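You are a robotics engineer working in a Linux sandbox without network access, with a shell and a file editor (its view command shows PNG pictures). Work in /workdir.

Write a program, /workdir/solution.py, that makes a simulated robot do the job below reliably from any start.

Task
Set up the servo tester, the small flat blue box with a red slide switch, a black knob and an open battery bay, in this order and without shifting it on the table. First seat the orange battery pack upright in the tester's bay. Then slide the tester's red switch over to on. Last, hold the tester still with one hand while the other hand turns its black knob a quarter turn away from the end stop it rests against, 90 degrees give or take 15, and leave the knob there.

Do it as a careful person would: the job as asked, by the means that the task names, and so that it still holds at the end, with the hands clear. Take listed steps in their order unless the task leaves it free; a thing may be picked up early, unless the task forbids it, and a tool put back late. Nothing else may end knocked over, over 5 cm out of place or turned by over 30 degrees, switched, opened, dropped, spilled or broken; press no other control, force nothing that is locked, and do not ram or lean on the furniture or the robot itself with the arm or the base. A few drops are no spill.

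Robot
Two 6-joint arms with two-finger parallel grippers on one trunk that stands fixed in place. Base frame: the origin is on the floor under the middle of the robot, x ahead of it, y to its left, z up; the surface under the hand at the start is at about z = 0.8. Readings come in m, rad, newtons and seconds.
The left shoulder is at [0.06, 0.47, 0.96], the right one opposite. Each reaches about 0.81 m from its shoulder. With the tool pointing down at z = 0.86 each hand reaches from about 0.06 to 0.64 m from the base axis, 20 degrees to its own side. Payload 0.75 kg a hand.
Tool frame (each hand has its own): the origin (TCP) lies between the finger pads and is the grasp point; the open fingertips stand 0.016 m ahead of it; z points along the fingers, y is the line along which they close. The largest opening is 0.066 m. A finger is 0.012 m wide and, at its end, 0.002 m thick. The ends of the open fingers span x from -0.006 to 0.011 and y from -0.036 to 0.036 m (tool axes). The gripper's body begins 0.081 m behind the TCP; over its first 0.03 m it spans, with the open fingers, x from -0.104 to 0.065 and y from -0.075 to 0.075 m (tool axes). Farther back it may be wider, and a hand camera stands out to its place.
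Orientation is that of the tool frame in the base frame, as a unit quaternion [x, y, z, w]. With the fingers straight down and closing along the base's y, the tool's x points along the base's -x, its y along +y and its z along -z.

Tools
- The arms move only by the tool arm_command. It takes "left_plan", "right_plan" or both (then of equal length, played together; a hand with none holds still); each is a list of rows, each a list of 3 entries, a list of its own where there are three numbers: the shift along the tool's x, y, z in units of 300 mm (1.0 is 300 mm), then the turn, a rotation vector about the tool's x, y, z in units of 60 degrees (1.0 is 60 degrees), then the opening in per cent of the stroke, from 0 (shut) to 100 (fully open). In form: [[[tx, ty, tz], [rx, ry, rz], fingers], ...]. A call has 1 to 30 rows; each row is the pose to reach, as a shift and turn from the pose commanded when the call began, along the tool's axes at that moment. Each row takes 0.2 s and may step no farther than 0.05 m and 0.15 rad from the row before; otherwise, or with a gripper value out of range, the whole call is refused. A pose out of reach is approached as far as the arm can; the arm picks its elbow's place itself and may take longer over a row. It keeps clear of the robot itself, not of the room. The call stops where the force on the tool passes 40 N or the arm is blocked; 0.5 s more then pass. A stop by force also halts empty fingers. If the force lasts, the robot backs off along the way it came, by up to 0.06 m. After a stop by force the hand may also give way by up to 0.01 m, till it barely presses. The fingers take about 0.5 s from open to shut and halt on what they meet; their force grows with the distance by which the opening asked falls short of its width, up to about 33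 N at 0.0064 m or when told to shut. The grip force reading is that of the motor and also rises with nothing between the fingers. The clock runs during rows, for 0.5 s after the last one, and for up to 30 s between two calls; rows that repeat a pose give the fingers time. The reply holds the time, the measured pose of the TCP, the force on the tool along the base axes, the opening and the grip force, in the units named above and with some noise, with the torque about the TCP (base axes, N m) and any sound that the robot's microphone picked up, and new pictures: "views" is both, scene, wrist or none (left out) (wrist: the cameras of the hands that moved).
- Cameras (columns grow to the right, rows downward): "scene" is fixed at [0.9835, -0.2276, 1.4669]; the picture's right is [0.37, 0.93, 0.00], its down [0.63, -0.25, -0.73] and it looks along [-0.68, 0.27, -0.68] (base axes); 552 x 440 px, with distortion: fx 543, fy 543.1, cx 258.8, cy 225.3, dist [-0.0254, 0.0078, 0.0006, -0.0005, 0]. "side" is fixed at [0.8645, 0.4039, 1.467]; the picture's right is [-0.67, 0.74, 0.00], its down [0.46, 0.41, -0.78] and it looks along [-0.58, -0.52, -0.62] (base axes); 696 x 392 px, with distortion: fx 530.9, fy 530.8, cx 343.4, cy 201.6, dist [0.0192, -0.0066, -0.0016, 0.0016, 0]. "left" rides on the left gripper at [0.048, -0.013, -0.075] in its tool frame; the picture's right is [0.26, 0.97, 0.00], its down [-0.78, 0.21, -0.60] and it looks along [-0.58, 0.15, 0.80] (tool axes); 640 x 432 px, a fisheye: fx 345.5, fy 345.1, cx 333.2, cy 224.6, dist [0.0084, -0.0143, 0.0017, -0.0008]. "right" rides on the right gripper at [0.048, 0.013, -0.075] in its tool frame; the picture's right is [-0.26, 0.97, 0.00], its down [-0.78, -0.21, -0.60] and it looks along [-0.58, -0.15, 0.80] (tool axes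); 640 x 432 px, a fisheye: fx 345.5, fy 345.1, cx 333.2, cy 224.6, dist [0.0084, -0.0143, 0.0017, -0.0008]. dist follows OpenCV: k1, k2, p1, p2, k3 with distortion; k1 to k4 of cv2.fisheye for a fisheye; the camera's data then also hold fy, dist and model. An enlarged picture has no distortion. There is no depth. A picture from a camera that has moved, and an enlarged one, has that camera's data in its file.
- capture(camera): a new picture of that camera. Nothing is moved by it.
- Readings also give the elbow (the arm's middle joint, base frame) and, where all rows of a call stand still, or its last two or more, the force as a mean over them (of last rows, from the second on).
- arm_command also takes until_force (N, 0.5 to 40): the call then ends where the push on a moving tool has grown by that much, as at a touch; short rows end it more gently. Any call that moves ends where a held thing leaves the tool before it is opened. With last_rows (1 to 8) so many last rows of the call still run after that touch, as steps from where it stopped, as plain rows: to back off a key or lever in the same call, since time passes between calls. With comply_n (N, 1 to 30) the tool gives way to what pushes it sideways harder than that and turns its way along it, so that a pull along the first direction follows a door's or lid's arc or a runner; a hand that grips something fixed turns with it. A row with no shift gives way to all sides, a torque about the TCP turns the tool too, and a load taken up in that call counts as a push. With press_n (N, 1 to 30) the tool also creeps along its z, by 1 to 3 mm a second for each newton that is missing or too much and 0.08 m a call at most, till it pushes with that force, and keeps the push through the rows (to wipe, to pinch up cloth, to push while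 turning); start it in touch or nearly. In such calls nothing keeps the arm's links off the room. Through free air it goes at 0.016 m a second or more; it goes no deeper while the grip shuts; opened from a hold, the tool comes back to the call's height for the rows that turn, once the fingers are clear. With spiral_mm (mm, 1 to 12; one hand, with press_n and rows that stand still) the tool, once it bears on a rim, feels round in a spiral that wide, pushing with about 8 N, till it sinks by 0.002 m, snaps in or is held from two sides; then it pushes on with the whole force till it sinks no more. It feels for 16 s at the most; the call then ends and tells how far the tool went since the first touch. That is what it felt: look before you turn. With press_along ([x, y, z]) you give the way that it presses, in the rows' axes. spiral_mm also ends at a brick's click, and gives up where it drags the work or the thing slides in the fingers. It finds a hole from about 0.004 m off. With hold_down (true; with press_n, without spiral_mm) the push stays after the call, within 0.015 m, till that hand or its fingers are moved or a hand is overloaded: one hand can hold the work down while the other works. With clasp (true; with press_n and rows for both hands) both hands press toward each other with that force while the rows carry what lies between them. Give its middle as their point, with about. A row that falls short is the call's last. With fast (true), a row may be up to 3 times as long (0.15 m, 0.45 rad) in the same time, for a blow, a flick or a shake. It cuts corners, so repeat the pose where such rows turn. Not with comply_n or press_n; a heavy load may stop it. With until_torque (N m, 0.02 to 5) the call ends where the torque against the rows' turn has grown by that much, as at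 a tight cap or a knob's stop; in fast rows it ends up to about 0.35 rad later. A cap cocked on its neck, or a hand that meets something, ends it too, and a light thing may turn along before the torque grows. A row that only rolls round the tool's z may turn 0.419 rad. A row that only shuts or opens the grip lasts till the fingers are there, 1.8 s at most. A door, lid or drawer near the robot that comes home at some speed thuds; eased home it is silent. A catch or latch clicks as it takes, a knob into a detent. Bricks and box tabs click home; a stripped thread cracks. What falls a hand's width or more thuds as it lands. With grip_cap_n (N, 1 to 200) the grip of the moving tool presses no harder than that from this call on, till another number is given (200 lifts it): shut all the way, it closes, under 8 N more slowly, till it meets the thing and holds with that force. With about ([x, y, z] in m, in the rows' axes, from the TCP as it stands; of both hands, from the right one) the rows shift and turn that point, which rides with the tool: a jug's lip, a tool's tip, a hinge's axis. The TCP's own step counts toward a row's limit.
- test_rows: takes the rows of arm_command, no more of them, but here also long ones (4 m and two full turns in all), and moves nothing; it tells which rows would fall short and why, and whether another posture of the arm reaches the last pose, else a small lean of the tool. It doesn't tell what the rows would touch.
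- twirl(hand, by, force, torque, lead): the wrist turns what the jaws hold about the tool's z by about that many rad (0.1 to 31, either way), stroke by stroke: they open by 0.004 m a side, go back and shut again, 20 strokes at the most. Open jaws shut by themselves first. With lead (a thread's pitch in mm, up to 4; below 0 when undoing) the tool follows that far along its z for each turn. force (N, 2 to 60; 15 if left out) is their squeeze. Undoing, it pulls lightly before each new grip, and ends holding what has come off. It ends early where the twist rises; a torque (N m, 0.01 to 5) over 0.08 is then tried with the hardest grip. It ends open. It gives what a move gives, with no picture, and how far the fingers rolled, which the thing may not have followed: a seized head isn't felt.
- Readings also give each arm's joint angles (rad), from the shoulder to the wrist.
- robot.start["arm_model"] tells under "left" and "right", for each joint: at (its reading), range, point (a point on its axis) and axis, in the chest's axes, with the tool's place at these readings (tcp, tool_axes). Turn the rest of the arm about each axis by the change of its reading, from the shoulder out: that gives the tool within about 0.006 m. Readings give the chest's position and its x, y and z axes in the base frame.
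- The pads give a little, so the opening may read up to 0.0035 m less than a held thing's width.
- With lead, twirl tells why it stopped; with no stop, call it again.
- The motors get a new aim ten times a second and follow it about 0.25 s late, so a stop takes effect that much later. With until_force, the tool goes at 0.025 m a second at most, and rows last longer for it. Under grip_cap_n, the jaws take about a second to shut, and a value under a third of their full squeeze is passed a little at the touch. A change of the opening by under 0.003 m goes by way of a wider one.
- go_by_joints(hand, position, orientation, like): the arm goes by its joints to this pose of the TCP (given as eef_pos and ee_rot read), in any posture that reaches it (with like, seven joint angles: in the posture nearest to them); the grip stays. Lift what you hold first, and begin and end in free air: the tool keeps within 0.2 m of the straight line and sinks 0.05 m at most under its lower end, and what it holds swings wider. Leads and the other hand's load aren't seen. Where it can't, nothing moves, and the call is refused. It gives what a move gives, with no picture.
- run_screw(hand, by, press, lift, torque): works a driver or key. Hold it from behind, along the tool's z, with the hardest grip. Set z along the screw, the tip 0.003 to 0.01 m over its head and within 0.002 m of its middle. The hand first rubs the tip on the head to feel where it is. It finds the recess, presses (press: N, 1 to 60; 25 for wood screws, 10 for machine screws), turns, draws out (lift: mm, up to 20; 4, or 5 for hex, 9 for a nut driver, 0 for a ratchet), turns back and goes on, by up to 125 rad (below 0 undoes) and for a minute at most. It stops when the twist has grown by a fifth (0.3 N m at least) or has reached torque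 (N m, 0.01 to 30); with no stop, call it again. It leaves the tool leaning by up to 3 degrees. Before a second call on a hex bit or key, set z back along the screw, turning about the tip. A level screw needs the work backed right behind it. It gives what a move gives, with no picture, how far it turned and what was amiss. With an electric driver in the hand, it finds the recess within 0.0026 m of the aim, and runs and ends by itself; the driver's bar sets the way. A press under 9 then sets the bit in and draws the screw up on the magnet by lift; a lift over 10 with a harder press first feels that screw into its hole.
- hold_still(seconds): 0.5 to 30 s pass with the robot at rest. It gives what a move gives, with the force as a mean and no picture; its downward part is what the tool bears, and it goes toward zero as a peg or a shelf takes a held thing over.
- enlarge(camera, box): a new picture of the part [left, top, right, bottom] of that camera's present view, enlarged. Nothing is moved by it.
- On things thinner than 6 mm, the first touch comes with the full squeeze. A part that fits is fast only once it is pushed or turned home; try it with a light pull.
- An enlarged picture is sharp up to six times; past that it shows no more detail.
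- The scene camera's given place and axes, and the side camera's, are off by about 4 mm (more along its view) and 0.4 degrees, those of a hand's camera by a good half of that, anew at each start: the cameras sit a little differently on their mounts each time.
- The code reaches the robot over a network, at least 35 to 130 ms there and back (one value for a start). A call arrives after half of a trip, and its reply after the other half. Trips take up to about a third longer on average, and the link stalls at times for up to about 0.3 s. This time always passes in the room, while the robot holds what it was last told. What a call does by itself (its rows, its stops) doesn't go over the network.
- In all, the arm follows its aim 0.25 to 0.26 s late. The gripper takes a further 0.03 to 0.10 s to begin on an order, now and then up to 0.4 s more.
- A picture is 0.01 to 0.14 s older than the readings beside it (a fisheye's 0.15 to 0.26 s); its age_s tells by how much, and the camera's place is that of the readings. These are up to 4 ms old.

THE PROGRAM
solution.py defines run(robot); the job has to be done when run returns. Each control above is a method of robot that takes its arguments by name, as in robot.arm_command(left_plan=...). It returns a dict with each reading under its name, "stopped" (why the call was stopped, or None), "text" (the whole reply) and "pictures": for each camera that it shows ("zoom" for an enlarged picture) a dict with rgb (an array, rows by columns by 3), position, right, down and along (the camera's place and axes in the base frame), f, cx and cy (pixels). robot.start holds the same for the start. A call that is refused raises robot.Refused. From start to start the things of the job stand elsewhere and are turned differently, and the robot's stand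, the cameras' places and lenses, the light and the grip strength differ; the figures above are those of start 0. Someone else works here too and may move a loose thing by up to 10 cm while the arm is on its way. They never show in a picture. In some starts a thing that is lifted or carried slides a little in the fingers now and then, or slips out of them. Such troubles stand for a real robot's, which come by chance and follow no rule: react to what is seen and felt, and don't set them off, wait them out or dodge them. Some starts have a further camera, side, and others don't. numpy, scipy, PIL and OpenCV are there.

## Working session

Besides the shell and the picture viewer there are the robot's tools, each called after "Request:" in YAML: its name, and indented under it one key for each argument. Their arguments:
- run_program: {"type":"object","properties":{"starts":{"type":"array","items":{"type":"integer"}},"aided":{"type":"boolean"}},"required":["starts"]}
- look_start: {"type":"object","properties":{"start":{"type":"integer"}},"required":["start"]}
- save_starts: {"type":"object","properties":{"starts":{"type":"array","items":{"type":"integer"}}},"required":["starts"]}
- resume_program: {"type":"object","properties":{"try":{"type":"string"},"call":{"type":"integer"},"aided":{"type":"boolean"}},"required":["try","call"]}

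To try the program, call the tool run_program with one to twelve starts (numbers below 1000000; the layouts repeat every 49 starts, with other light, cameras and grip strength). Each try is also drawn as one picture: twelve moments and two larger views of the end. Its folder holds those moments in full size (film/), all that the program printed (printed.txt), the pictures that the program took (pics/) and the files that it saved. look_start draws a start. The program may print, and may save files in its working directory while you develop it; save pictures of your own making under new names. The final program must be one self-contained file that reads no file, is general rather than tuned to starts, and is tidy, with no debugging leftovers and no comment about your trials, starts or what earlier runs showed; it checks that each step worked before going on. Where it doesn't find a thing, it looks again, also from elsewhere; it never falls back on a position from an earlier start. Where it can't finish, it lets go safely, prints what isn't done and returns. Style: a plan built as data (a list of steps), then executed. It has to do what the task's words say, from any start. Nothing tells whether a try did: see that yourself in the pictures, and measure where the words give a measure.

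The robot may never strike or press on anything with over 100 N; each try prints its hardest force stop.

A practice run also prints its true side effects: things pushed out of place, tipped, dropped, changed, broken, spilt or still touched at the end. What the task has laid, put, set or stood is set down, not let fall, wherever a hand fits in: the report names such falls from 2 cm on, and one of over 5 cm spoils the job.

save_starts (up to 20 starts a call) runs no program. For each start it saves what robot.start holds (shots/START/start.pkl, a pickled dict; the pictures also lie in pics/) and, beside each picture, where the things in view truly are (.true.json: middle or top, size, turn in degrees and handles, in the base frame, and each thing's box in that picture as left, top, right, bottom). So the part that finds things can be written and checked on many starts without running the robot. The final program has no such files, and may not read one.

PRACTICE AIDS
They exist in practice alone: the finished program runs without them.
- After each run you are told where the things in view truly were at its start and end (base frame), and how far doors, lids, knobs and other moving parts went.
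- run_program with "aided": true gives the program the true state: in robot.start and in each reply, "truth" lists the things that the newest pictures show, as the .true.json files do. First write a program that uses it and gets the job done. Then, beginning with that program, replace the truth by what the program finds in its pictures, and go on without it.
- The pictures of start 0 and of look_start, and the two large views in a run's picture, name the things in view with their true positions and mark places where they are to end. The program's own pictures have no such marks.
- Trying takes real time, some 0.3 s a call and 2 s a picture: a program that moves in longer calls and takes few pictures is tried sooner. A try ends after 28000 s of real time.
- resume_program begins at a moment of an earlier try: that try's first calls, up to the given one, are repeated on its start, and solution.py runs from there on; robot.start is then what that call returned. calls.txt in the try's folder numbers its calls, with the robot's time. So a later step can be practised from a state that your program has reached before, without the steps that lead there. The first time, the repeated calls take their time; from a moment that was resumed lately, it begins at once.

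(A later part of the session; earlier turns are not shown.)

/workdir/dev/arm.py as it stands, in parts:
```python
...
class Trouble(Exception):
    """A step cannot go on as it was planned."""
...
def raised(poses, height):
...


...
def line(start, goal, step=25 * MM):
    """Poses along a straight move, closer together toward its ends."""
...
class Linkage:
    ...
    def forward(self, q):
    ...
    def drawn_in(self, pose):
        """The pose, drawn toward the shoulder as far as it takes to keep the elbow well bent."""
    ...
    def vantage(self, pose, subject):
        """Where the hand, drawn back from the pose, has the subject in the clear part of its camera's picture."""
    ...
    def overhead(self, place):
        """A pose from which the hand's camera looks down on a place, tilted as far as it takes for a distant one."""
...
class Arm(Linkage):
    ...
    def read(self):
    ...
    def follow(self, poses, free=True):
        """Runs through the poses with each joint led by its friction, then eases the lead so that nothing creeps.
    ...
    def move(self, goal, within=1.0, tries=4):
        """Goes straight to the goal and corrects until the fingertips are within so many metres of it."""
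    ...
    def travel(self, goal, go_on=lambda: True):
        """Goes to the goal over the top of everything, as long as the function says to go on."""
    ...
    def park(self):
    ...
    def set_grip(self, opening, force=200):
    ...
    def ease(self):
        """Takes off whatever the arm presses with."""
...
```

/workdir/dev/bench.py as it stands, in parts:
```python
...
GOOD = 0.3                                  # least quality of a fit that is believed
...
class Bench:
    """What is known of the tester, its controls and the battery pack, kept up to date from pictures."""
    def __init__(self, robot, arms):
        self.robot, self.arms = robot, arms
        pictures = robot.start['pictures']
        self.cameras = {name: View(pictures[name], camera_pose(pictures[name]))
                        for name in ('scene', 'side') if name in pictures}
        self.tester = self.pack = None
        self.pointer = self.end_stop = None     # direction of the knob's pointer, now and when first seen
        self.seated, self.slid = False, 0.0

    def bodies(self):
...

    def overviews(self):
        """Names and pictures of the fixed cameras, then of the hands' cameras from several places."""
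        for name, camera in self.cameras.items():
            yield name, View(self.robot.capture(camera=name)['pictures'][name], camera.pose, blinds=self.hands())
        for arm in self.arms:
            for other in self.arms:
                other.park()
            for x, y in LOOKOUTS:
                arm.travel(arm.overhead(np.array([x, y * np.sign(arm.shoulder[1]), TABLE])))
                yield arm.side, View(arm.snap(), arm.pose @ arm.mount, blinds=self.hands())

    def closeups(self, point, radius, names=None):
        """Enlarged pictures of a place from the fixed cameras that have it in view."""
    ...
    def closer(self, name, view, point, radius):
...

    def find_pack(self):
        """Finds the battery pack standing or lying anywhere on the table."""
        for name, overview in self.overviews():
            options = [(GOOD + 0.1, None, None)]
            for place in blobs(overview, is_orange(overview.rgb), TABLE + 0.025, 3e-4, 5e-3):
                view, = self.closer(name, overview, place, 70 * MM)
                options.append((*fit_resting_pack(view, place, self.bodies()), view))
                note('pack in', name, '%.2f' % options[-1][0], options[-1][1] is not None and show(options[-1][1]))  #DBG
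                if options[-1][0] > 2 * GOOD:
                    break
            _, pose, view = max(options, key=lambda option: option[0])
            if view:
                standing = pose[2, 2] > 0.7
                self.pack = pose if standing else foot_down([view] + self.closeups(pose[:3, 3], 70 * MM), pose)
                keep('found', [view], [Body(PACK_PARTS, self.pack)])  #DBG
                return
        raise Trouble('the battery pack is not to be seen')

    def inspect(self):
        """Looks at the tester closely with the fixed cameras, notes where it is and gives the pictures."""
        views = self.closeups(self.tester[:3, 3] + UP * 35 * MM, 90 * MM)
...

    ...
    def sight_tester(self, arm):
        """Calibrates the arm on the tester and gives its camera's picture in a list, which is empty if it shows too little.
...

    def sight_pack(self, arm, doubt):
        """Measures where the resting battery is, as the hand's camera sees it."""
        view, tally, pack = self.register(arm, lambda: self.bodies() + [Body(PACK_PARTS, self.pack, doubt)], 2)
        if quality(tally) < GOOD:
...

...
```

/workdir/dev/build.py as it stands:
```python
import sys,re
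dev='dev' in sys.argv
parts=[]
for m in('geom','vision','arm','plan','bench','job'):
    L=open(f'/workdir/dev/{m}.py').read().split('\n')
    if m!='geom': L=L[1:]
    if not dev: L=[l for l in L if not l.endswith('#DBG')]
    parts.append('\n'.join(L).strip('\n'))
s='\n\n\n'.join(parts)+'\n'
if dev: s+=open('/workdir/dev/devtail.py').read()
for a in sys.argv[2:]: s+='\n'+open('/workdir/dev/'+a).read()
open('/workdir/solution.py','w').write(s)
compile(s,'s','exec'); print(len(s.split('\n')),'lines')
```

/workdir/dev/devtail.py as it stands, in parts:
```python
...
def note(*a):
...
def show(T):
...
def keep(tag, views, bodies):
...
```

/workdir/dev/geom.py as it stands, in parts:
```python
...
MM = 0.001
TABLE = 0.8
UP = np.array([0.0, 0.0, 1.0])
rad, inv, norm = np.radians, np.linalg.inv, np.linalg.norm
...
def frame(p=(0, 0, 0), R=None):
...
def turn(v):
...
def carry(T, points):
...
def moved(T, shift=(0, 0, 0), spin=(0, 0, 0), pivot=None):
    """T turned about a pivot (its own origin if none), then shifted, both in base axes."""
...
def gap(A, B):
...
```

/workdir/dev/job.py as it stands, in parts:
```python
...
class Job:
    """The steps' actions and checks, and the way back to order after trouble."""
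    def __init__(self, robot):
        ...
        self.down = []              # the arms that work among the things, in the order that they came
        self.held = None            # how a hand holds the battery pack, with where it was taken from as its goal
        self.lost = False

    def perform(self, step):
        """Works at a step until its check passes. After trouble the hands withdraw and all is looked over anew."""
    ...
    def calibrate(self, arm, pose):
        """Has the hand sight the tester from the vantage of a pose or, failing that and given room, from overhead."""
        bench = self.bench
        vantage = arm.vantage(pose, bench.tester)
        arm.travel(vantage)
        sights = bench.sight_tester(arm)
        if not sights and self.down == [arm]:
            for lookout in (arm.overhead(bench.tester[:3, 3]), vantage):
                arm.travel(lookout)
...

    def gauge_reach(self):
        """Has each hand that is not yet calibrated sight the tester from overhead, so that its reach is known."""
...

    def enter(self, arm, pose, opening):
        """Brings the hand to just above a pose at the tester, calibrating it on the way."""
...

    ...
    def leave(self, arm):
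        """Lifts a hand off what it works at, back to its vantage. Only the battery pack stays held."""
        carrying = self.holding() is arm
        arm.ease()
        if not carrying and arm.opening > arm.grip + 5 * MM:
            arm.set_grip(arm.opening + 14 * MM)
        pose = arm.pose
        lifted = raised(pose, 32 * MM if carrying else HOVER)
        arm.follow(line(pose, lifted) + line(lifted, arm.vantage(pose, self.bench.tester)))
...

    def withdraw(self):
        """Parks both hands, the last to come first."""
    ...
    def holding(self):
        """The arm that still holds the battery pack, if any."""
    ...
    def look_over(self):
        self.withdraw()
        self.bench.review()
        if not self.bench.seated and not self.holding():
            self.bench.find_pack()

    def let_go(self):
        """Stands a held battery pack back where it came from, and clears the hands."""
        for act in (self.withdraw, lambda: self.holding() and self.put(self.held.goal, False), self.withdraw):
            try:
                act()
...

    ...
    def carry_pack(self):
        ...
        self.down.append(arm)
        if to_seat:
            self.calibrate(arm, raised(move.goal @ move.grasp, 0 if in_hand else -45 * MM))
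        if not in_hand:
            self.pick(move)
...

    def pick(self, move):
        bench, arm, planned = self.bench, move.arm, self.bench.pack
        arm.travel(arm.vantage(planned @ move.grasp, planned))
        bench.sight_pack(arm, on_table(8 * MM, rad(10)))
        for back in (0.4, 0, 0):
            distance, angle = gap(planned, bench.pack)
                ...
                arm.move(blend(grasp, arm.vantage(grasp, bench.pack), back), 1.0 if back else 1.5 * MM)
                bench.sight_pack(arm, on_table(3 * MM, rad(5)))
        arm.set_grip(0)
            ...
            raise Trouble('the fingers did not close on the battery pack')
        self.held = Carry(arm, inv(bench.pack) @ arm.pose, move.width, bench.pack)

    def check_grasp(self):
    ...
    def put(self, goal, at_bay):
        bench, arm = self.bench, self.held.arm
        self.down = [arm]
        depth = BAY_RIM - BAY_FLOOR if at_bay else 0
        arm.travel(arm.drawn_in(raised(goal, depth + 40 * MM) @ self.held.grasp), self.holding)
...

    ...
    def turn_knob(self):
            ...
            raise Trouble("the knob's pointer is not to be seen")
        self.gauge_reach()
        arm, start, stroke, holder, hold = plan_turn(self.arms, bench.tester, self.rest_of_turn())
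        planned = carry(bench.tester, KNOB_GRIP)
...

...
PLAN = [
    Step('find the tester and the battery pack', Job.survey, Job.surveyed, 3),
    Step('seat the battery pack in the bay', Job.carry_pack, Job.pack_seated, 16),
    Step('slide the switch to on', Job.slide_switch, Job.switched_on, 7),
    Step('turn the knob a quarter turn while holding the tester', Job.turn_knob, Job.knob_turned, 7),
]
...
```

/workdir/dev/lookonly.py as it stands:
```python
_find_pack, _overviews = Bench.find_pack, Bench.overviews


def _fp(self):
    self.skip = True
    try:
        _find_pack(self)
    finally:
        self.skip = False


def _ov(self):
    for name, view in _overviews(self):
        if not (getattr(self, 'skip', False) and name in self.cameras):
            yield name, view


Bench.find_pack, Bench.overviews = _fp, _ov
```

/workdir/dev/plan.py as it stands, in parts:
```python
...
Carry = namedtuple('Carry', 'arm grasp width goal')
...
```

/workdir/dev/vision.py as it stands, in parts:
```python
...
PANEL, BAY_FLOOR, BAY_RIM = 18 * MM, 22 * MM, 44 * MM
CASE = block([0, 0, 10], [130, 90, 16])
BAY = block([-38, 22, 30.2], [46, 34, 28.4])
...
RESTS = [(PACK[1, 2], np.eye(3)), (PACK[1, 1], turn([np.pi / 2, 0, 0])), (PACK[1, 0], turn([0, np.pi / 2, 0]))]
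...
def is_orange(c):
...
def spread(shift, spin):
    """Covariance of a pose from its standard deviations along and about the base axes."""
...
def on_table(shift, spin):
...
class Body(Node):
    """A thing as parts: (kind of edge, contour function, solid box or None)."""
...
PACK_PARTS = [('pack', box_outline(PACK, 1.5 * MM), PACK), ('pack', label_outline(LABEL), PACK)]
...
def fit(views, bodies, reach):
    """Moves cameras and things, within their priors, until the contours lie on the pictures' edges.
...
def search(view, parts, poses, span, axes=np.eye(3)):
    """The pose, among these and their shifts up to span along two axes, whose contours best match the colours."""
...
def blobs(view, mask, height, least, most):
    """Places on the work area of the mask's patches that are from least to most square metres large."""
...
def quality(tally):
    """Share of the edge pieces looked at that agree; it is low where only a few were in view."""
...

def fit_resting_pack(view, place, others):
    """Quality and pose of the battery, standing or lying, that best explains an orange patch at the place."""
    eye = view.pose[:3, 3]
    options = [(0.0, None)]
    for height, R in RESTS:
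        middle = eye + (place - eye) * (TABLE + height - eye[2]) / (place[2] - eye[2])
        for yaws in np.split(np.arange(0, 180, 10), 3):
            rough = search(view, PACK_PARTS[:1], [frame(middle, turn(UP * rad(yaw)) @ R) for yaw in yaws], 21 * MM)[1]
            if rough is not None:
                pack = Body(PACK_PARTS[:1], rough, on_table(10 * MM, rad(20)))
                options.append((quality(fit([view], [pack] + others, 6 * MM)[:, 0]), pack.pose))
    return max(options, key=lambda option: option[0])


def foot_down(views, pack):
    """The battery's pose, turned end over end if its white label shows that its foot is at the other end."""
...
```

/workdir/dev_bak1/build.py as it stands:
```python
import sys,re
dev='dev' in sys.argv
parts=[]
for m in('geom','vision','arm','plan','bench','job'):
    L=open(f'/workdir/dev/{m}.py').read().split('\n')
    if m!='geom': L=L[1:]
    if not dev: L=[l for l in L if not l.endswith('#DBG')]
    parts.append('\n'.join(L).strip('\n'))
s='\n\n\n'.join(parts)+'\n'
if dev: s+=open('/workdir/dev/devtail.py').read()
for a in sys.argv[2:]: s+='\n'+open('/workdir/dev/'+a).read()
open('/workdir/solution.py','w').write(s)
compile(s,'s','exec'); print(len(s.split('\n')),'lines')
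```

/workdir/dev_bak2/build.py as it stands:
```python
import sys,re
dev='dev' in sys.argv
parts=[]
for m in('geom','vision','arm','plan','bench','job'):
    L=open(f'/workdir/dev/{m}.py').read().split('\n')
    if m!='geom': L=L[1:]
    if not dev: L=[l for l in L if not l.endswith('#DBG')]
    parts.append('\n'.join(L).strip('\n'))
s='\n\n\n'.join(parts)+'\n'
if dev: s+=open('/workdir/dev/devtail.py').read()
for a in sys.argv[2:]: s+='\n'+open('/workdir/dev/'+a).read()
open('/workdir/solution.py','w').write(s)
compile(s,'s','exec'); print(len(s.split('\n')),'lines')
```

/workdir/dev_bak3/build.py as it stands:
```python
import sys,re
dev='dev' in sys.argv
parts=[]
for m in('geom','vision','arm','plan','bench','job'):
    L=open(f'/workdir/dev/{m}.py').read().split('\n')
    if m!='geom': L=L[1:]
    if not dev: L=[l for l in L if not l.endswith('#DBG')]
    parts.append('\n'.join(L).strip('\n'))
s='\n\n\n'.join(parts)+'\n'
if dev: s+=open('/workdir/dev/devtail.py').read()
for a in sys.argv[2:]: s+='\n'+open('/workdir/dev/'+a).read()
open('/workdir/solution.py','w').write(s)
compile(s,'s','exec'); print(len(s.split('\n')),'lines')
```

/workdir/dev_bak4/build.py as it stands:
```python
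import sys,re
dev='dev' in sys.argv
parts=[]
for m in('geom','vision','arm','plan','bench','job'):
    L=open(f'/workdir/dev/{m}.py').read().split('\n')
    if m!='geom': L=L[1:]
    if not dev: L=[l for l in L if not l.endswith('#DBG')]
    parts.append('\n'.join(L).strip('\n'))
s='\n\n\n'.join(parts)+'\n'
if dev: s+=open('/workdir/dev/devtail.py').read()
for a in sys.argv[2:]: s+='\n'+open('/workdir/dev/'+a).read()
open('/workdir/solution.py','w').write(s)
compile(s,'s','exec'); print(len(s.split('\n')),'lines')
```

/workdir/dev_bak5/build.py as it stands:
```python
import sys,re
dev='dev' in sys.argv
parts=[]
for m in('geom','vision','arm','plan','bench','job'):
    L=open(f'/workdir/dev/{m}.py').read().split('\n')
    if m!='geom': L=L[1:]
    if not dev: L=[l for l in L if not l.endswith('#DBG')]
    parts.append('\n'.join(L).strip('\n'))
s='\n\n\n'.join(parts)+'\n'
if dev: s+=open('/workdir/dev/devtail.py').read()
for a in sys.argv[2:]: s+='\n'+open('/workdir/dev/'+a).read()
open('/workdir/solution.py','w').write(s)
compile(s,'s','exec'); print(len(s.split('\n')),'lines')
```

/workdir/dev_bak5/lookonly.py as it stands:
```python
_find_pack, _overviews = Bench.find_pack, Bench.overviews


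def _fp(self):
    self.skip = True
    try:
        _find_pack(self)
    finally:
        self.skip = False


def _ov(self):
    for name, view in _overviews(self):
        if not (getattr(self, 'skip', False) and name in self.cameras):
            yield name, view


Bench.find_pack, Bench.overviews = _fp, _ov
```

```bash
cd /workdir/dev; python3 - <<'E'
import re
def sub(f,a,b):
    s=open(f).read(); assert s.count(a)==1,(f,a,s.count(a)); open(f,'w').write(s.replace(a,b))

sub('vision.py','''def fit_resting_pack(view, place, others):
    """Quality and pose of the battery, standing or lying, that best explains an orange patch at the place."""
    eye = view.pose[:3, 3]
    options = [(0.0, None)]
    for height, R in RESTS:
        middle = eye + (place - eye) * (TABLE + height - eye[2]) / (place[2] - eye[2])
        for yaws in np.split(np.arange(0, 180, 10), 3):
            rough = search(view, PACK_PARTS[:1], [frame(middle, turn(UP * rad(yaw)) @ R) for yaw in yaws], 21 * MM)[1]
            if rough is not None:
                pack = Body(PACK_PARTS[:1], rough, on_table(10 * MM, rad(20)))
                options.append((quality(fit([view], [pack] + others, 6 * MM)[:, 0]), pack.pose))
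    return max(options, key=lambda option: option[0])
''','''def beside(tester, box, point):
    """How far a point lies outside a part of the tester, seen from above; below zero where it lies over it."""
    return (np.abs(carry(inv(tester), point) - box.mean(0)) - (box[1] - box[0]) / 2)[:2].max()


def resting(tester, pack, shift, spin):
    """Doubt about a resting battery's pose. On the table it rests level, on the tester it need not."""
    return on_table(shift, spin) if beside(tester, CASE, pack[:3, 3]) > 0 else spread(shift, spin)


def fit_resting_pack(view, place, others):
    """Quality and pose of the battery that best explains an orange patch at the place.

    It may stand or lie on the table or on the tester, which is the first of the other things."""
    eye, tester = view.pose[:3, 3], others[0].pose
    options = [(0.0, None)]
    for (floor, support), (height, R) in itertools.product(((0, None), (PANEL, CASE), (BAY_RIM, BAY)), RESTS):
        middle = eye + (place - eye) * (TABLE + floor + height - eye[2]) / (place[2] - eye[2])
        if floor and beside(tester, support, middle) > 15 * MM:
            continue
        for yaws in np.split(np.arange(0, 180, 10), 3):
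            rough = search(view, PACK_PARTS[:1], [frame(middle, turn(UP * rad(yaw)) @ R) for yaw in yaws], 21 * MM)[1]
            if rough is not None and (beside(tester, CASE, rough[:3, 3]) < 0) == (floor > 0):
                pack = Body(PACK_PARTS[:1], rough, resting(tester, rough, 10 * MM, rad(20)))
                options.append((quality(fit([view], [pack] + others, 6 * MM)[:, 0]), pack.pose))
    return max(options, key=lambda option: option[0])
''')

sub('bench.py','''        self.tester = self.pack = None
''','''        self.tester = self.pack = None
        self.missed = None                      # where a hand last went for the battery pack in vain
''')
sub('bench.py','''    def overviews(self):
        """Names and pictures of the fixed cameras, then of the hands' cameras from several places."""
''','''    def overviews(self, prepare=lambda arm: None):
        """Names and pictures of the fixed cameras, then of the hands' cameras from several places."""
''')
sub('bench.py','''                other.park()
            for x, y''','''                other.park()
            prepare(arm)
            for x, y''')
s=open('bench.py').read()
a=s.index('    def find_pack(self):'); b=s.index('    def inspect(self):')
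s=s[:a]+'''    def pack_findings(self):
        """Quality, pose and picture for each orange patch that one camera after the other shows.

        A fixed camera is not believed about a place where a hand has just failed to find the battery pack."""
        for name, overview in self.overviews(self.gauge):
            for place in blobs(overview, is_orange(overview.rgb), TABLE + 0.025, 3e-4, 5e-3):
                view, = self.closer(name, overview, place, 70 * MM)
                score, pose = fit_resting_pack(view, place, self.bodies())
                note('pack in', name, '%.2f' % score, pose is not None and show(pose))  #DBG
                if score and (name not in self.cameras or self.missed is None or gap(self.missed, pose)[0] > 8 * MM):
                    yield score, pose, view

    def find_pack(self):
        """Finds the battery pack, standing or lying, and looks on from elsewhere as long as a doubt remains."""
        best = GOOD + 0.1, None, None
        for finding in self.pack_findings():
            best = max(best, finding, key=lambda option: option[0])
            if best[0] > GOOD + 0.25:
                break
        _, pose, view = best
        if not view:
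            raise Trouble('the battery pack is not to be seen')
        standing = pose[2, 2] > 0.7
        self.pack = pose if standing else foot_down([view] + self.closeups(pose[:3, 3], 70 * MM), pose)
        keep('found', [view], [Body(PACK_PARTS, self.pack)])  #DBG

'''+s[b:]
open('bench.py','w').write(s)
sub('bench.py','''    def sight_pack(self, arm, doubt):
        """Measures where the resting battery is, as the hand's camera sees it."""
''','''    def gauge(self, arm):
        """Has a hand that is not yet calibrated sight the tester from overhead."""
        if not arm.bias.any():
            arm.travel(arm.overhead(self.tester[:3, 3]))
            self.sight_tester(arm)

    def sight_pack(self, arm, shift, spin):
        """Measures where the resting battery is, as the hand's camera sees it."""
        doubt = resting(self.tester, self.pack, shift, spin)
''')

s=open('job.py').read()
a=s.index('    def gauge_reach(self):'); b=s.index('    def enter(self')
s=s[:a]+s[b:]
open('job.py','w').write(s)
sub('job.py','''        self.gauge_reach()
''','''        for arm in self.arms:
            bench.gauge(arm)
            arm.park()
''')
sub('job.py','''        self.held = None            # how a hand holds the battery pack, with where it was taken from as its goal
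''','''        self.held = None            # how a hand holds the battery pack
        self.pickup = None          # that arm's joint angles when it took hold
        self.puts = 0               # attempts since then to put it somewhere
''')
sub('job.py','''        for act in (self.withdraw, lambda: self.holding() and self.put(self.held.goal, False), self.withdraw):
''','''        for act in (self.withdraw, lambda: self.holding() and self.put_back(), self.withdraw):
''')
sub('job.py','''        bench = self.bench
        in_hand = self.holding()
        move, to_seat''','''        bench = self.bench
        if self.holding() and self.puts > 1:
            self.put_back()
            self.look_over()
        in_hand = self.holding()
        move, to_seat''')
sub('job.py','''        if to_seat:
            self.calibrate(arm, raised(move.goal @ move.grasp, 0 if in_hand else -45 * MM))
''','''        if not in_hand and beside(bench.tester, CASE, bench.pack[:3, 3]) < 20 * MM:
            bench.gauge(arm)
        elif to_seat:
            self.calibrate(arm, raised(move.goal @ move.grasp, 0 if in_hand else -45 * MM))
''')
sub('job.py','''        bench, arm, planned = self.bench, move.arm, self.bench.pack
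        arm.travel(arm.vantage(planned @ move.grasp, planned))
        bench.sight_pack(arm, on_table(8 * MM, rad(10)))
''','''        bench, arm = self.bench, move.arm
        planned = bench.missed = bench.pack
        arm.travel(arm.vantage(planned @ move.grasp, planned))
        bench.sight_pack(arm, 8 * MM, rad(10))
''')
sub('job.py','''bench.sight_pack(arm, on_table(3 * MM, rad(5)))''','''bench.sight_pack(arm, 3 * MM, rad(5))''')
sub('job.py','''        self.held = Carry(arm, inv(bench.pack) @ arm.pose, move.width, bench.pack)
''','''        self.held = move._replace(grasp=inv(bench.pack) @ arm.pose)
        self.pickup, self.puts, bench.missed = arm.q, 0, None
''')
sub('job.py','''        self.down = [arm]
        depth =''','''        self.puts += 1
        depth =''')
sub('job.py','''        arm.ease()
        self.held = None
        self.leave(arm)
        bench.seated = at_bay
''','''        self.release(arm)
        bench.seated = at_bay

    def put_back(self):
        """Sets the battery pack down where it was taken from, going by the joints alone."""
        arm = self.held.arm
        self.down.append(arm)
        pose = arm.forward(self.pickup)
        arm.travel(arm.drawn_in(raised(pose, 45 * MM)), self.holding)
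        arm.follow(line(arm.pose, pose, 8 * MM), free=False)
        self.release(arm)

    def release(self, arm):
        arm.ease()
        self.held = None
        self.leave(arm)
''')
E
cat > perch.py <<'E'
_put = Job.put
CASES = {0: ([0, 6, 0], 0, 2), 1: ([0, 0, 0], 35, 2), 2: ([9, 0, 0], 0, 12), 3: ([25, -16, 0], 0, 10), 4: ([-12, 9, 0], 10, 15), 5: ([4, -12, 0], 20, 5)}


def _p(self, goal, at_bay):
    if at_bay and not getattr(self, 'dropped', False):
        self.dropped = True
        arm = self.held.arm
        k = int(abs(self.bench.tester[0, 3] * 1000 + self.bench.robot.start['left_eef_pos'][0] * 1e4)) % 6
        shift, yaw, h = CASES[k]
        note('DROP case', k)
        g = moved(goal, self.bench.tester[:3, :3] @ np.array(shift) * MM, UP * rad(yaw))
        arm.travel(arm.drawn_in(raised(g, 62 * MM) @ self.held.grasp), self.holding)
        arm.move(raised(g, (22 + h) * MM) @ self.held.grasp, MM)
        arm.set_grip(0.05)
        arm.set_grip(0.05)
        self.held = None
        raise Trouble('dropped on purpose')
    _put(self, goal, at_bay)


Job.put = _p
PLAN[2:] = []
E
cat >> lookonly.py <<'E'
PLAN[2:] = []
E
sed -i 's/def _ov(self):/def _ov(self, *a):/; s/_overviews(self):/_overviews(self, *a):/' lookonly.py
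cat t_survey.py; cat t_lie2.py | head -30; python3 build.py dev lookonly.py
```

```text
# offline: rough spotting + pack finding on start pictures (no zoom)
from v1 import *
import time
L=json.load(open('../layouts.json'))
for s in sorted(int(d.split("/")[-1]) for d in glob.glob("../shots/*"))[int(sys.argv[1])::2]:
    st=pickle.load(open(f'../shots/{s}/start.pkl','rb')); l=L[str(s%49)]; o=str(s)
    for n in('scene','side'):
        v=View(st['pictures'][n],camera_pose(st['pictures'][n])); t0=time.time(); T=spot_tester(v)
        o+=' | '+('None' if T is None else '%3.0f %3.0f'%(norm(T[:2,3]-l['t'][:2])*1e3,np.degrees(wrap(heading(T[:3,0])-rad(l['t'][2])))))+' %.1fs'%(time.time()-t0)
        o+=' blobs '+str([round(norm(p[:2]-l['b'][:2])*1e3) for p in blobs(v,is_orange(v.rgb),TABLE+.025,3e-4,5e-3)])
    print(o,flush=True)
from dbg import *
from plan import *
import plan,time
from multiprocessing import Pool
L=list(json.load(open('../layouts.json')).values()); st=pickle.load(open('../shots/0/start.pkl','rb'))
arms=[Linkage(st,s) for s in('left','right')]
out=[]; plan.note=lambda *a:out.append(' '.join(map(str,a)))
def one(i):
    rng=np.random.default_rng(i); l=L[i%40]; T=flat(*l['t'][:2],rad(l['t'][2]))
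    while True:
        x,y=np.array(l['b'][:2])+unit(rng.normal(size=2))*rng.uniform(0,.11)
        h,R=RESTS[rng.integers(3)]; pack=frame([x,y,TABLE+h],turn(UP*rng.uniform(-3.14,3.14))@R)
        pts=carry(pack,corners(PACK))
        if pts[:,0].min()>.225 and clearance(tool_at(pts,np.eye(3),np.zeros(3)),np.zeros((1,4)),[(T,CASE)]).min()>.004: break
    def spots():
        s=np.array([flat(x, y, 0) for x in (0.36, 0.42, 0.48) for y in (-0.12, -0.06, 0, 0.06, 0.12)])
        return s[clearance(s, np.zeros((1, 4)), [(T, CASE), (T, LEAD)]) > 60 * MM][:,:2,3]
    out.clear(); t0=time.time()
    try: plan_carry(arms,T,pack,spots); r=out[0]
    except Trouble: r='FAIL cost 99'
    return (i%40,x,y,round(h*1e3),np.degrees(heading(pack[:3,2])),r,time.time()-t0)
if __name__=='__main__':
    with Pool(2) as P: R=P.map(one,range(int(sys.argv[1])))
    c=np.array([float(q[5].split()[2]) for q in R]); print([(t,round((c>t).mean(),3)) for t in (3,4,6,8,10,50)],'time',max(q[6] for q in R))
    for i in np.argsort(-c)[:16]: print('L%d (%.2f %.2f h%d %4.0f)'%R[i][:5],R[i][5][:150])
d=[]
for l in L:
    T=flat(*l['t'][:2],rad(l['t'][2])); d.append(clearance(flat(*l['b'][:2],0,.81)[None],np.zeros((1,4)),[(T,CASE)])[0])
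print(np.sort(d))
1809 lines
```

```bash
cd /workdir/dev; python3 - <<'E'
s=open('job.py').read()
a='''            self.bench.find_pack()
'''
assert s.count(a)==1
open('job.py','w').write(s.replace(a,a+'''            self.withdraw()
'''))
E
python3 build.py dev lookonly.py
```

```text
1810 lines
```

Request:
run_program:
  starts: [63706,90921,107252,101807,74590]
  aided: true

```text
start 63706: the program ran to its end; ended at 74 s after 45 calls; force stops 0; side effects: none; picture: runs/035_start63706/film.png
truly, at the start (base frame, m): battery pack middle [0.445, 0.236, 0.836], turned 107.0 degrees; servo tester bay top [0.427, 0.066, 0.822], turned -87.0 degrees; servo tester switch middle [0.381, 0.072, 0.825], slid to 0.0 (shut 0.0, open 0.012); servo tester middle [0.407, 0.027, 0.822], turned -87.0 degrees; servo tester knob middle [0.391, -0.008, 0.826], turned to -70.0 degrees (shut -70.0, open 70.0); extension lead plug middle [0.425, 0.028, 0.825], turned -87.0 degrees
truly, at the end (base frame, m): battery pack middle [0.427, 0.065, 0.858], turned 92.0 degrees; servo tester bay top [0.427, 0.066, 0.822], turned -87.0 degrees; servo tester switch middle [0.381, 0.072, 0.825], slid to 0.0 (shut 0.0, open 0.012); servo tester middle [0.407, 0.027, 0.822], turned -87.0 degrees; servo tester knob middle [0.391, -0.008, 0.826], turned to -70.0 degrees (shut -70.0, open 70.0); extension lead plug middle [0.425, 0.028, 0.825], turned -87.0 degrees; hex driver middle [0.653, -0.58, 0.804], turned 164.0 degrees
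truly, parts that move: servo tester switch slides from 0 (shut) to 12 (open) mm: 0 at the start, 0 to 0 on the way, 0 at the end; servo tester knob turns from -70 (shut) to 70 (open) degrees: -70 at the start, -70 to -70 on the way, -70 at the end; servo tester bay contact slides from 0 (shut) to 2 (open) mm: -0 at the start, -0 to 2.1 on the way, 2 at the end; throttle knob turns from -60 (shut) to 60 (open) degrees: -60 at the start, -60 to -60 on the way, -60 at the end; thrust stand arming switch slides from 0 (shut) to 12 (open) mm: 0 at the start, 0 to 0 on the way, 0 at the end
All steps are done.
calls 45 pictures 22 clock 74.0

start 90921: the program ran to its end; ended at 83 s after 50 calls; force stops 0; side effects: none; picture: runs/035_start90921/film.png
truly, at the start (base frame, m): battery pack middle [0.314, 0.1, 0.836], turned -167.0 degrees; servo tester bay top [0.459, 0.068, 0.822], turned 1.0 degrees; servo tester switch middle [0.451, 0.022, 0.825], slid to 0.0 (shut 0.0, open 0.012); servo tester middle [0.497, 0.047, 0.822], turned 1.0 degrees; servo tester knob middle [0.531, 0.029, 0.826], turned to -70.0 degrees (shut -70.0, open 70.0)
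truly, at the end (base frame, m): battery pack middle [0.457, 0.07, 0.858], turned -180.0 degrees; servo tester bay top [0.459, 0.068, 0.822], turned 1.0 degrees; servo tester switch middle [0.451, 0.022, 0.825], slid to 0.0 (shut 0.0, open 0.012); servo tester middle [0.497, 0.047, 0.822], turned 1.0 degrees; servo tester knob middle [0.531, 0.029, 0.826], turned to -70.0 degrees (shut -70.0, open 70.0); extension lead plug middle [0.497, 0.065, 0.825], turned 1.0 degrees
truly, parts that move: servo tester switch slides from 0 (shut) to 12 (open) mm: 0 at the start, 0 to 0 on the way, 0 at the end; servo tester knob turns from -70 (shut) to 70 (open) degrees: -70 at the start, -70 to -70 on the way, -70 at the end; servo tester bay contact slides from 0 (shut) to 2 (open) mm: -0 at the start, -0 to -0 on the way, -0 at the end; throttle knob turns from -60 (shut) to 60 (open) degrees: -60 at the start, -60 to -60 on the way, -60 at the end; thrust stand arming switch slides from 0 (shut) to 12 (open) mm: 0 at the start, 0 to 0 on the way, 0 at the end
All steps are done.
calls 50 pictures 24 clock 82.9

start 107252: the program ran to its end; ended at 91 s after 55 calls; force stops 0; side effects: none; picture: runs/035_start107252/film.png
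truly, at the start (base frame, m): battery pack middle [0.502, 0.099, 0.836], turned 172.0 degrees; servo tester bay top [0.42, -0.05, 0.822], turned 110.0 degrees; servo tester switch middle [0.466, -0.042, 0.825], slid to 0.0 (shut 0.0, open 0.012); servo tester middle [0.428, -0.007, 0.822], turned 110.0 degrees; servo tester knob middle [0.433, 0.031, 0.826], turned to -70.0 degrees (shut -70.0, open 70.0); extension lead plug middle [0.411, -0.013, 0.825], turned 110.0 degrees; servo extension lead middle [0.617, -0.029, 0.808]
truly, at the end (base frame, m): battery pack middle [0.42, -0.05, 0.858], turned 110.0 degrees; servo tester bay top [0.42, -0.05, 0.822], turned 110.0 degrees; servo tester switch middle [0.466, -0.042, 0.825], slid to 0.0 (shut 0.0, open 0.012); servo tester middle [0.428, -0.007, 0.822], turned 110.0 degrees; servo tester knob middle [0.433, 0.031, 0.826], turned to -70.0 degrees (shut -70.0, open 70.0); servo tester bay contact middle [0.42, -0.05, 0.819], slid to 0.002 (shut 0.0, open 0.002); extension lead plug middle [0.411, -0.013, 0.825], turned 110.0 degrees
truly, parts that move: servo tester switch slides from 0 (shut) to 12 (open) mm: 0 at the start, 0 to 0 on the way, 0 at the end; servo tester knob turns from -70 (shut) to 70 (open) degrees: -70 at the start, -70 to -70 on the way, -70 at the end; servo tester bay contact slides from 0 (shut) to 2 (open) mm: -0 at the start, -0 to 2.1 on the way, 2 at the end; throttle knob turns from -60 (shut) to 60 (open) degrees: -60 at the start, -60 to -60 on the way, -60 at the end; thrust stand arming switch slides from 0 (shut) to 12 (open) mm: 0 at the start, 0 to 0 on the way, 0 at the end
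All steps are done.
calls 55 pictures 25 clock 90.3

start 101807: the program ran to its end; ended at 76 s after 47 calls; force stops 0; side effects: none; picture: runs/035_start101807/film.png
truly, at the start (base frame, m): battery pack middle [0.542, 0.12, 0.836], turned -162.0 degrees; servo tester bay top [0.402, 0.029, 0.822], turned -3.0 degrees; servo tester switch middle [0.392, -0.017, 0.825], slid to 0.0 (shut 0.0, open 0.012); servo tester middle [0.439, 0.005, 0.822], turned -3.0 degrees; servo tester knob middle [0.472, -0.015, 0.826], turned to -70.0 degrees (shut -70.0, open 70.0); extension lead plug middle [0.44, 0.023, 0.825], turned -3.0 degrees
truly, at the end (base frame, m): battery pack middle [0.403, 0.027, 0.858], turned 176.0 degrees; servo tester bay top [0.402, 0.029, 0.822], turned -3.0 degrees; servo tester switch middle [0.392, -0.017, 0.825], slid to 0.0 (shut 0.0, open 0.012); servo tester middle [0.439, 0.005, 0.822], turned -3.0 degrees; servo tester knob middle [0.472, -0.015, 0.826], turned to -70.0 degrees (shut -70.0, open 70.0); extension lead plug middle [0.44, 0.023, 0.825], turned -3.0 degrees
truly, parts that move: servo tester switch slides from 0 (shut) to 12 (open) mm: 0 at the start, 0 to 0 on the way, 0 at the end; servo tester knob turns from -70 (shut) to 70 (open) degrees: -70 at the start, -70 to -70 on the way, -70 at the end; servo tester bay contact slides from 0 (shut) to 2 (open) mm: -0 at the start, -0 to 2 on the way, 2 at the end; throttle knob turns from -60 (shut) to 60 (open) degrees: -60 at the start, -60 to -60 on the way, -60 at the end; thrust stand arming switch slides from 0 (shut) to 12 (open) mm: 0 at the start, 0 to 0 on the way, 0 at the end
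All steps are done.
calls 47 pictures 23 clock 75.3

start 74590: the program ran to its end; ended at 74 s after 47 calls; force stops 0; side effects: none; picture: runs/035_start74590/film.png
truly, at the start (base frame, m): battery pack middle [0.391, 0.304, 0.836], turned -125.0 degrees; servo tester bay top [0.446, 0.08, 0.822], turned -167.0 degrees; servo tester switch middle [0.443, 0.127, 0.825], slid to 0.0 (shut 0.0, open 0.012); servo tester middle [0.404, 0.093, 0.822], turned -167.0 degrees; servo tester knob middle [0.367, 0.103, 0.826], turned to -70.0 degrees (shut -70.0, open 70.0); extension lead plug middle [0.408, 0.075, 0.825], turned -167.0 degrees; servo extension lead middle [0.641, 0.056, 0.806]
truly, at the end (base frame, m): battery pack middle [0.447, 0.08, 0.858], turned -168.0 degrees; servo tester bay top [0.446, 0.08, 0.822], turned -167.0 degrees; servo tester switch middle [0.443, 0.127, 0.825], slid to 0.0 (shut 0.0, open 0.012); servo tester middle [0.404, 0.093, 0.822], turned -167.0 degrees; servo tester knob middle [0.367, 0.103, 0.826], turned to -70.0 degrees (shut -70.0, open 70.0); extension lead plug middle [0.408, 0.075, 0.825], turned -167.0 degrees; hex driver middle [0.653, -0.58, 0.804], turned 164.0 degrees
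truly, parts that move: servo tester switch slides from 0 (shut) to 12 (open) mm: 0 at the start, 0 to 0 on the way, 0 at the end; servo tester knob turns from -70 (shut) to 70 (open) degrees: -70 at the start, -70 to -70 on the way, -70 at the end; servo tester bay contact slides from 0 (shut) to 2 (open) mm: -0 at the start, -0 to 2.1 on the way, 2 at the end; throttle knob turns from -60 (shut) to 60 (open) degrees: -60 at the start, -60 to -60 on the way, -60 at the end; thrust stand arming switch slides from 0 (shut) to 12 (open) mm: 0 at the start, 0 to 0 on the way, 0 at the end
All steps are done.
calls 47 pictures 23 clock 73.7
```

```bash
cd /workdir; grep -h "^pack in" runs/035*/notes.txt; cd dev; python3 - <<'E'
s=open('perch.py').read()
s=s.replace("k = int(abs(self.bench.tester[0, 3] * 1000 + self.bench.robot.start['left_eef_pos'][0] * 1e4)) % 6",
"t = [t for t in self.bench.robot.start['truth'] if t['name'] == 'servo tester'][0]['centre']; k = int(np.argmin([norm(np.array(t[:2]) - c) for c in [(.407, .027), (.497, .047), (.428, -.007), (.439, .005), (.404, .093), (.549, .033)]]))")
open('perch.py','w').write(s)
E
python3 build.py dev perch.py
```

```text
pack in left 0.59 [546.6 116.9 836.0 | 0.0 -0.0 16.7]
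pack in left 0.55 [508.3 102.6 836.0 | 0.0 -0.0 -7.0]
pack in left 0.62 [439.4 239.5 836.0 | -0.0 0.0 110.4]
pack in left 0.58 [393.6 305.8 836.0 | 0.0 -0.0 55.7]
pack in left 0.51 [326.7 124.0 811.0 | 89.5 11.2 11.2]
pack in left 0.64 [314.8 97.3 836.0 | 0.0 0.0 9.0]
1814 lines
```

Request:
run_program:
  starts: [63706,90921,107252,101807,74590,118104]
  aided: true

```text
start 63706: the program ran to its end; ended at 179 s after 103 calls; force stops 0; side effects: none; picture: runs/036_start63706/film.png
truly, at the start (base frame, m): battery pack middle [0.445, 0.236, 0.836], turned 107.0 degrees; servo tester bay top [0.427, 0.066, 0.822], turned -87.0 degrees; servo tester switch middle [0.381, 0.072, 0.825], slid to 0.0 (shut 0.0, open 0.012); servo tester middle [0.407, 0.027, 0.822], turned -87.0 degrees; servo tester knob middle [0.391, -0.008, 0.826], turned to -70.0 degrees (shut -70.0, open 70.0); extension lead plug middle [0.425, 0.028, 0.825], turned -87.0 degrees
truly, at the end (base frame, m): battery pack middle [0.427, 0.066, 0.858], turned -88.0 degrees; servo tester bay top [0.427, 0.066, 0.822], turned -87.0 degrees; servo tester switch middle [0.381, 0.072, 0.825], slid to 0.0 (shut 0.0, open 0.012); servo tester middle [0.407, 0.027, 0.822], turned -87.0 degrees; servo tester knob middle [0.391, -0.008, 0.826], turned to -70.0 degrees (shut -70.0, open 70.0); extension lead plug middle [0.425, 0.028, 0.825], turned -87.0 degrees; shrink tube offcut middle [0.669, -0.505, 0.801], turned -80.0 degrees; hex driver middle [0.653, -0.58, 0.804], turned 164.0 degrees
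truly, parts that move: servo tester switch slides from 0 (shut) to 12 (open) mm: 0 at the start, 0 to 0 on the way, 0 at the end; servo tester knob turns from -70 (shut) to 70 (open) degrees: -70 at the start, -70 to -70 on the way, -70 at the end; servo tester bay contact slides from 0 (shut) to 2 (open) mm: -0 at the start, -0 to 2.1 on the way, 2 at the end; throttle knob turns from -60 (shut) to 60 (open) degrees: -60 at the start, -60 to -60 on the way, -60 at the end; thrust stand arming switch slides from 0 (shut) to 12 (open) mm: 0 at the start, 0 to 0 on the way, 0 at the end
While trying to seat the battery pack in the bay: dropped on purpose.
All steps are done.
calls 103 pictures 52 clock 179.1

start 90921: the program ran to its end; ended at 154 s after 97 calls; force stops 0; side effects: none; picture: runs/036_start90921/film.png
truly, at the start (base frame, m): battery pack middle [0.314, 0.1, 0.836], turned -167.0 degrees; servo tester bay top [0.459, 0.068, 0.822], turned 1.0 degrees; servo tester switch middle [0.451, 0.022, 0.825], slid to 0.0 (shut 0.0, open 0.012); servo tester middle [0.497, 0.047, 0.822], turned 1.0 degrees; servo tester knob middle [0.531, 0.029, 0.826], turned to -70.0 degrees (shut -70.0, open 70.0)
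truly, at the end (base frame, m): battery pack middle [0.457, 0.069, 0.858], turned -179.0 degrees; servo tester bay top [0.459, 0.068, 0.822], turned 1.0 degrees; servo tester switch middle [0.451, 0.022, 0.825], slid to 0.0 (shut 0.0, open 0.012); servo tester middle [0.497, 0.047, 0.822], turned 1.0 degrees; servo tester knob middle [0.531, 0.029, 0.826], turned to -70.0 degrees (shut -70.0, open 70.0); extension lead plug middle [0.497, 0.065, 0.825], turned 1.0 degrees
truly, parts that move: servo tester switch slides from 0 (shut) to 12 (open) mm: 0 at the start, 0 to 0 on the way, 0 at the end; servo tester knob turns from -70 (shut) to 70 (open) degrees: -70 at the start, -70 to -70 on the way, -70 at the end; servo tester bay contact slides from 0 (shut) to 2 (open) mm: -0 at the start, -0 to -0 on the way, -0 at the end; throttle knob turns from -60 (shut) to 60 (open) degrees: -60 at the start, -60 to -60 on the way, -60 at the end; thrust stand arming switch slides from 0 (shut) to 12 (open) mm: 0 at the start, 0 to 0 on the way, 0 at the end
While trying to seat the battery pack in the bay: dropped on purpose.
While trying to seat the battery pack in the bay: the battery pack is not where it was.
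All steps are done.
calls 97 pictures 50 clock 153.9

start 107252: the program ran to its end; ended at 229 s after 141 calls; force stops 0; side effects: none; picture: runs/036_start107252/film.png
truly, at the start (base frame, m): battery pack middle [0.502, 0.099, 0.836], turned 172.0 degrees; servo tester bay top [0.42, -0.05, 0.822], turned 110.0 degrees; servo tester switch middle [0.466, -0.042, 0.825], slid to 0.0 (shut 0.0, open 0.012); servo tester middle [0.428, -0.007, 0.822], turned 110.0 degrees; servo tester knob middle [0.433, 0.031, 0.826], turned to -70.0 degrees (shut -70.0, open 70.0); extension lead plug middle [0.411, -0.013, 0.825], turned 110.0 degrees; servo extension lead middle [0.617, -0.029, 0.808]
truly, at the end (base frame, m): battery pack middle [0.419, -0.051, 0.858], turned 110.0 degrees; servo tester bay top [0.42, -0.05, 0.822], turned 110.0 degrees; servo tester switch middle [0.466, -0.042, 0.825], slid to 0.0 (shut 0.0, open 0.012); servo tester middle [0.428, -0.007, 0.822], turned 110.0 degrees; servo tester knob middle [0.433, 0.031, 0.826], turned to -70.0 degrees (shut -70.0, open 70.0); extension lead plug middle [0.411, -0.013, 0.825], turned 110.0 degrees
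truly, parts that move: servo tester switch slides from 0 (shut) to 12 (open) mm: 0 at the start, 0 to 0 on the way, 0 at the end; servo tester knob turns from -70 (shut) to 70 (open) degrees: -70 at the start, -70 to -70 on the way, -70 at the end; servo tester bay contact slides from 0 (shut) to 2 (open) mm: -0 at the start, -0 to 2.1 on the way, 2 at the end; throttle knob turns from -60 (shut) to 60 (open) degrees: -60 at the start, -60 to -60 on the way, -60 at the end; thrust stand arming switch slides from 0 (shut) to 12 (open) mm: 0 at the start, 0 to 0 on the way, 0 at the end; port aileron turns from -18 (shut) to 18 (open) degrees: 0 at the start, 0 to 0 on the way, 0 at the end
While trying to seat the battery pack in the bay: dropped on purpose.
While trying to seat the battery pack in the bay: the battery pack has slipped out of the fingers.
All steps are done.
calls 141 pictures 69 clock 229.0

start 101807: the program ran to its end; ended at 34 s after 24 calls; force stops 0; side effects: none; picture: runs/036_start101807/film.png
truly, at the start (base frame, m): battery pack middle [0.542, 0.12, 0.836], turned -162.0 degrees; servo tester bay top [0.402, 0.029, 0.822], turned -3.0 degrees; servo tester switch middle [0.392, -0.017, 0.825], slid to 0.0 (shut 0.0, open 0.012); servo tester middle [0.439, 0.005, 0.822], turned -3.0 degrees; servo tester knob middle [0.472, -0.015, 0.826], turned to -70.0 degrees (shut -70.0, open 70.0); extension lead plug middle [0.44, 0.023, 0.825], turned -3.0 degrees
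truly, at the end (base frame, m): battery pack middle [0.548, 0.13, 0.836], turned -163.0 degrees; servo tester bay top [0.402, 0.029, 0.822], turned -3.0 degrees; servo tester switch middle [0.392, -0.017, 0.825], slid to 0.0 (shut 0.0, open 0.012); servo tester middle [0.439, 0.005, 0.822], turned -3.0 degrees; servo tester knob middle [0.472, -0.015, 0.826], turned to -70.0 degrees (shut -70.0, open 70.0); extension lead plug middle [0.44, 0.023, 0.825], turned -3.0 degrees; servo extension lead middle [0.676, 0.035, 0.805]; throttle knob middle [0.84, 0.128, 0.838], turned to -60.0 degrees (shut -60.0, open 60.0); extension lead socket middle [0.788, -0.025, 0.803], turned -90.0 degrees; thrust stand arming switch middle [0.84, 0.226, 0.837], slid to 0.0 (shut 0.0, open 0.012); banana plug middle [0.744, -0.121, 0.803], turned 107.0 degrees; banana plug middle [0.824, -0.111, 0.803], turned 108.0 degrees; balsa offcut middle [0.915, 0.01, 0.81], turned -80.0 degrees
truly, parts that move: servo tester switch slides from 0 (shut) to 12 (open) mm: 0 at the start, 0 to 0 on the way, 0 at the end; servo tester knob turns from -70 (shut) to 70 (open) degrees: -70 at the start, -70 to -70 on the way, -70 at the end; servo tester bay contact slides from 0 (shut) to 2 (open) mm: -0 at the start, -0 to -0 on the way, -0 at the end; throttle knob turns from -60 (shut) to 60 (open) degrees: -60 at the start, -60 to -60 on the way, -60 at the end; thrust stand arming switch slides from 0 (shut) to 12 (open) mm: 0 at the start, 0 to 0 on the way, 0 at the end
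Traceback (most recent call last):
  File "solution.py", line 1784, in run
    plain_run(rec)
    ~~~~~~~~~^^^^^
  File "solution.py", line 1718, in run
    if not all(job.perform(step) for step in PLAN):
           ~~~^^^^^^^^^^^^^^^^^^^^^^^^^^^^^^^^^^^^
  File "solution.py", line 1718, in <genexpr>
    if not all(job.perform(step) for step in PLAN):
               ~~~~~~~~~~~^^^^^^
  File "solution.py", line 1430, in perform
    (Job.survey if self.lost else step.act)(self)
    ~~~~~~~~~~~~~~~~~~~~~~~~~~~~~~~~~~~~~~~^^^^^^
  File "solution.py", line 1539, in carry_pack
    self.put(move.goal, to_seat)
    ~~~~~~~~^^^^^^^^^^^^^^^^^^^^
  File "solution.py", line 1804, in _p
    arm.move(raised(g, (22 + h) * MM) @ self.held.grasp, MM)
                                        ^^^^^^^^^^^^^^^
AttributeError: 'NoneType' object has no attribute 'grasp'

calls 24 pictures 13 clock 33.6

start 74590: the program ran to its end; ended at 119 s after 69 calls; force stops 0; side effects: none; picture: runs/036_start74590/film.png
truly, at the start (base frame, m): battery pack middle [0.391, 0.304, 0.836], turned -125.0 degrees; servo tester bay top [0.446, 0.08, 0.822], turned -167.0 degrees; servo tester switch middle [0.443, 0.127, 0.825], slid to 0.0 (shut 0.0, open 0.012); servo tester middle [0.404, 0.093, 0.822], turned -167.0 degrees; servo tester knob middle [0.367, 0.103, 0.826], turned to -70.0 degrees (shut -70.0, open 70.0); extension lead plug middle [0.408, 0.075, 0.825], turned -167.0 degrees; servo extension lead middle [0.641, 0.056, 0.806]
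truly, at the end (base frame, m): battery pack middle [0.445, 0.078, 0.858], turned 12.0 degrees; servo tester bay top [0.446, 0.08, 0.822], turned -167.0 degrees; servo tester switch middle [0.443, 0.127, 0.825], slid to 0.0 (shut 0.0, open 0.012); servo tester middle [0.404, 0.093, 0.822], turned -167.0 degrees; servo tester knob middle [0.367, 0.103, 0.826], turned to -70.0 degrees (shut -70.0, open 70.0); extension lead plug middle [0.408, 0.075, 0.825], turned -167.0 degrees; hex driver middle [0.653, -0.58, 0.804], turned 164.0 degrees
truly, parts that move: servo tester switch slides from 0 (shut) to 12 (open) mm: 0 at the start, 0 to 0 on the way, 0 at the end; servo tester knob turns from -70 (shut) to 70 (open) degrees: -70 at the start, -70 to -70 on the way, -70 at the end; servo tester bay contact slides from 0 (shut) to 2 (open) mm: -0 at the start, -0 to 2.1 on the way, 2 at the end; throttle knob turns from -60 (shut) to 60 (open) degrees: -60 at the start, -60 to -60 on the way, -60 at the end; thrust stand arming switch slides from 0 (shut) to 12 (open) mm: 0 at the start, 0 to 0 on the way, 0 at the end
While trying to seat the battery pack in the bay: dropped on purpose.
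All steps are done.
calls 69 pictures 34 clock 118.6

start 118104: the program ran to its end; ended at 115 s after 70 calls; force stops 0; side effects: none; picture: runs/036_start118104/film.png
truly, at the start (base frame, m): battery pack middle [0.517, 0.262, 0.836], turned 24.0 degrees; servo tester bay top [0.553, 0.077, 0.822], turned -65.0 degrees; servo tester switch middle [0.508, 0.065, 0.825], slid to 0.0 (shut 0.0, open 0.012); servo tester middle [0.549, 0.033, 0.822], turned -65.0 degrees; servo tester knob middle [0.547, -0.005, 0.826], turned to -70.0 degrees (shut -70.0, open 70.0); extension lead plug middle [0.565, 0.04, 0.825], turned -65.0 degrees
truly, at the end (base frame, m): battery pack middle [0.555, 0.077, 0.858], turned -66.0 degrees; servo tester bay top [0.553, 0.077, 0.822], turned -65.0 degrees; servo tester switch middle [0.508, 0.065, 0.825], slid to 0.0 (shut 0.0, open 0.012); servo tester middle [0.549, 0.033, 0.822], turned -65.0 degrees; servo tester knob middle [0.547, -0.005, 0.826], turned to -70.0 degrees (shut -70.0, open 70.0); extension lead plug middle [0.565, 0.041, 0.825], turned -65.0 degrees
truly, parts that move: servo tester switch slides from 0 (shut) to 12 (open) mm: 0 at the start, 0 to 0 on the way, 0 at the end; servo tester knob turns from -70 (shut) to 70 (open) degrees: -70 at the start, -70 to -70 on the way, -70 at the end; servo tester bay contact slides from 0 (shut) to 2 (open) mm: -0 at the start, -0 to 2.1 on the way, 2 at the end; throttle knob turns from -60 (shut) to 60 (open) degrees: -60 at the start, -60 to -60 on the way, -60 at the end; thrust stand arming switch slides from 0 (shut) to 12 (open) mm: 0 at the start, 0 to 0 on the way, 0 at the end
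While trying to seat the battery pack in the bay: dropped on purpose.
All steps are done.
calls 70 pictures 33 clock 114.2
```

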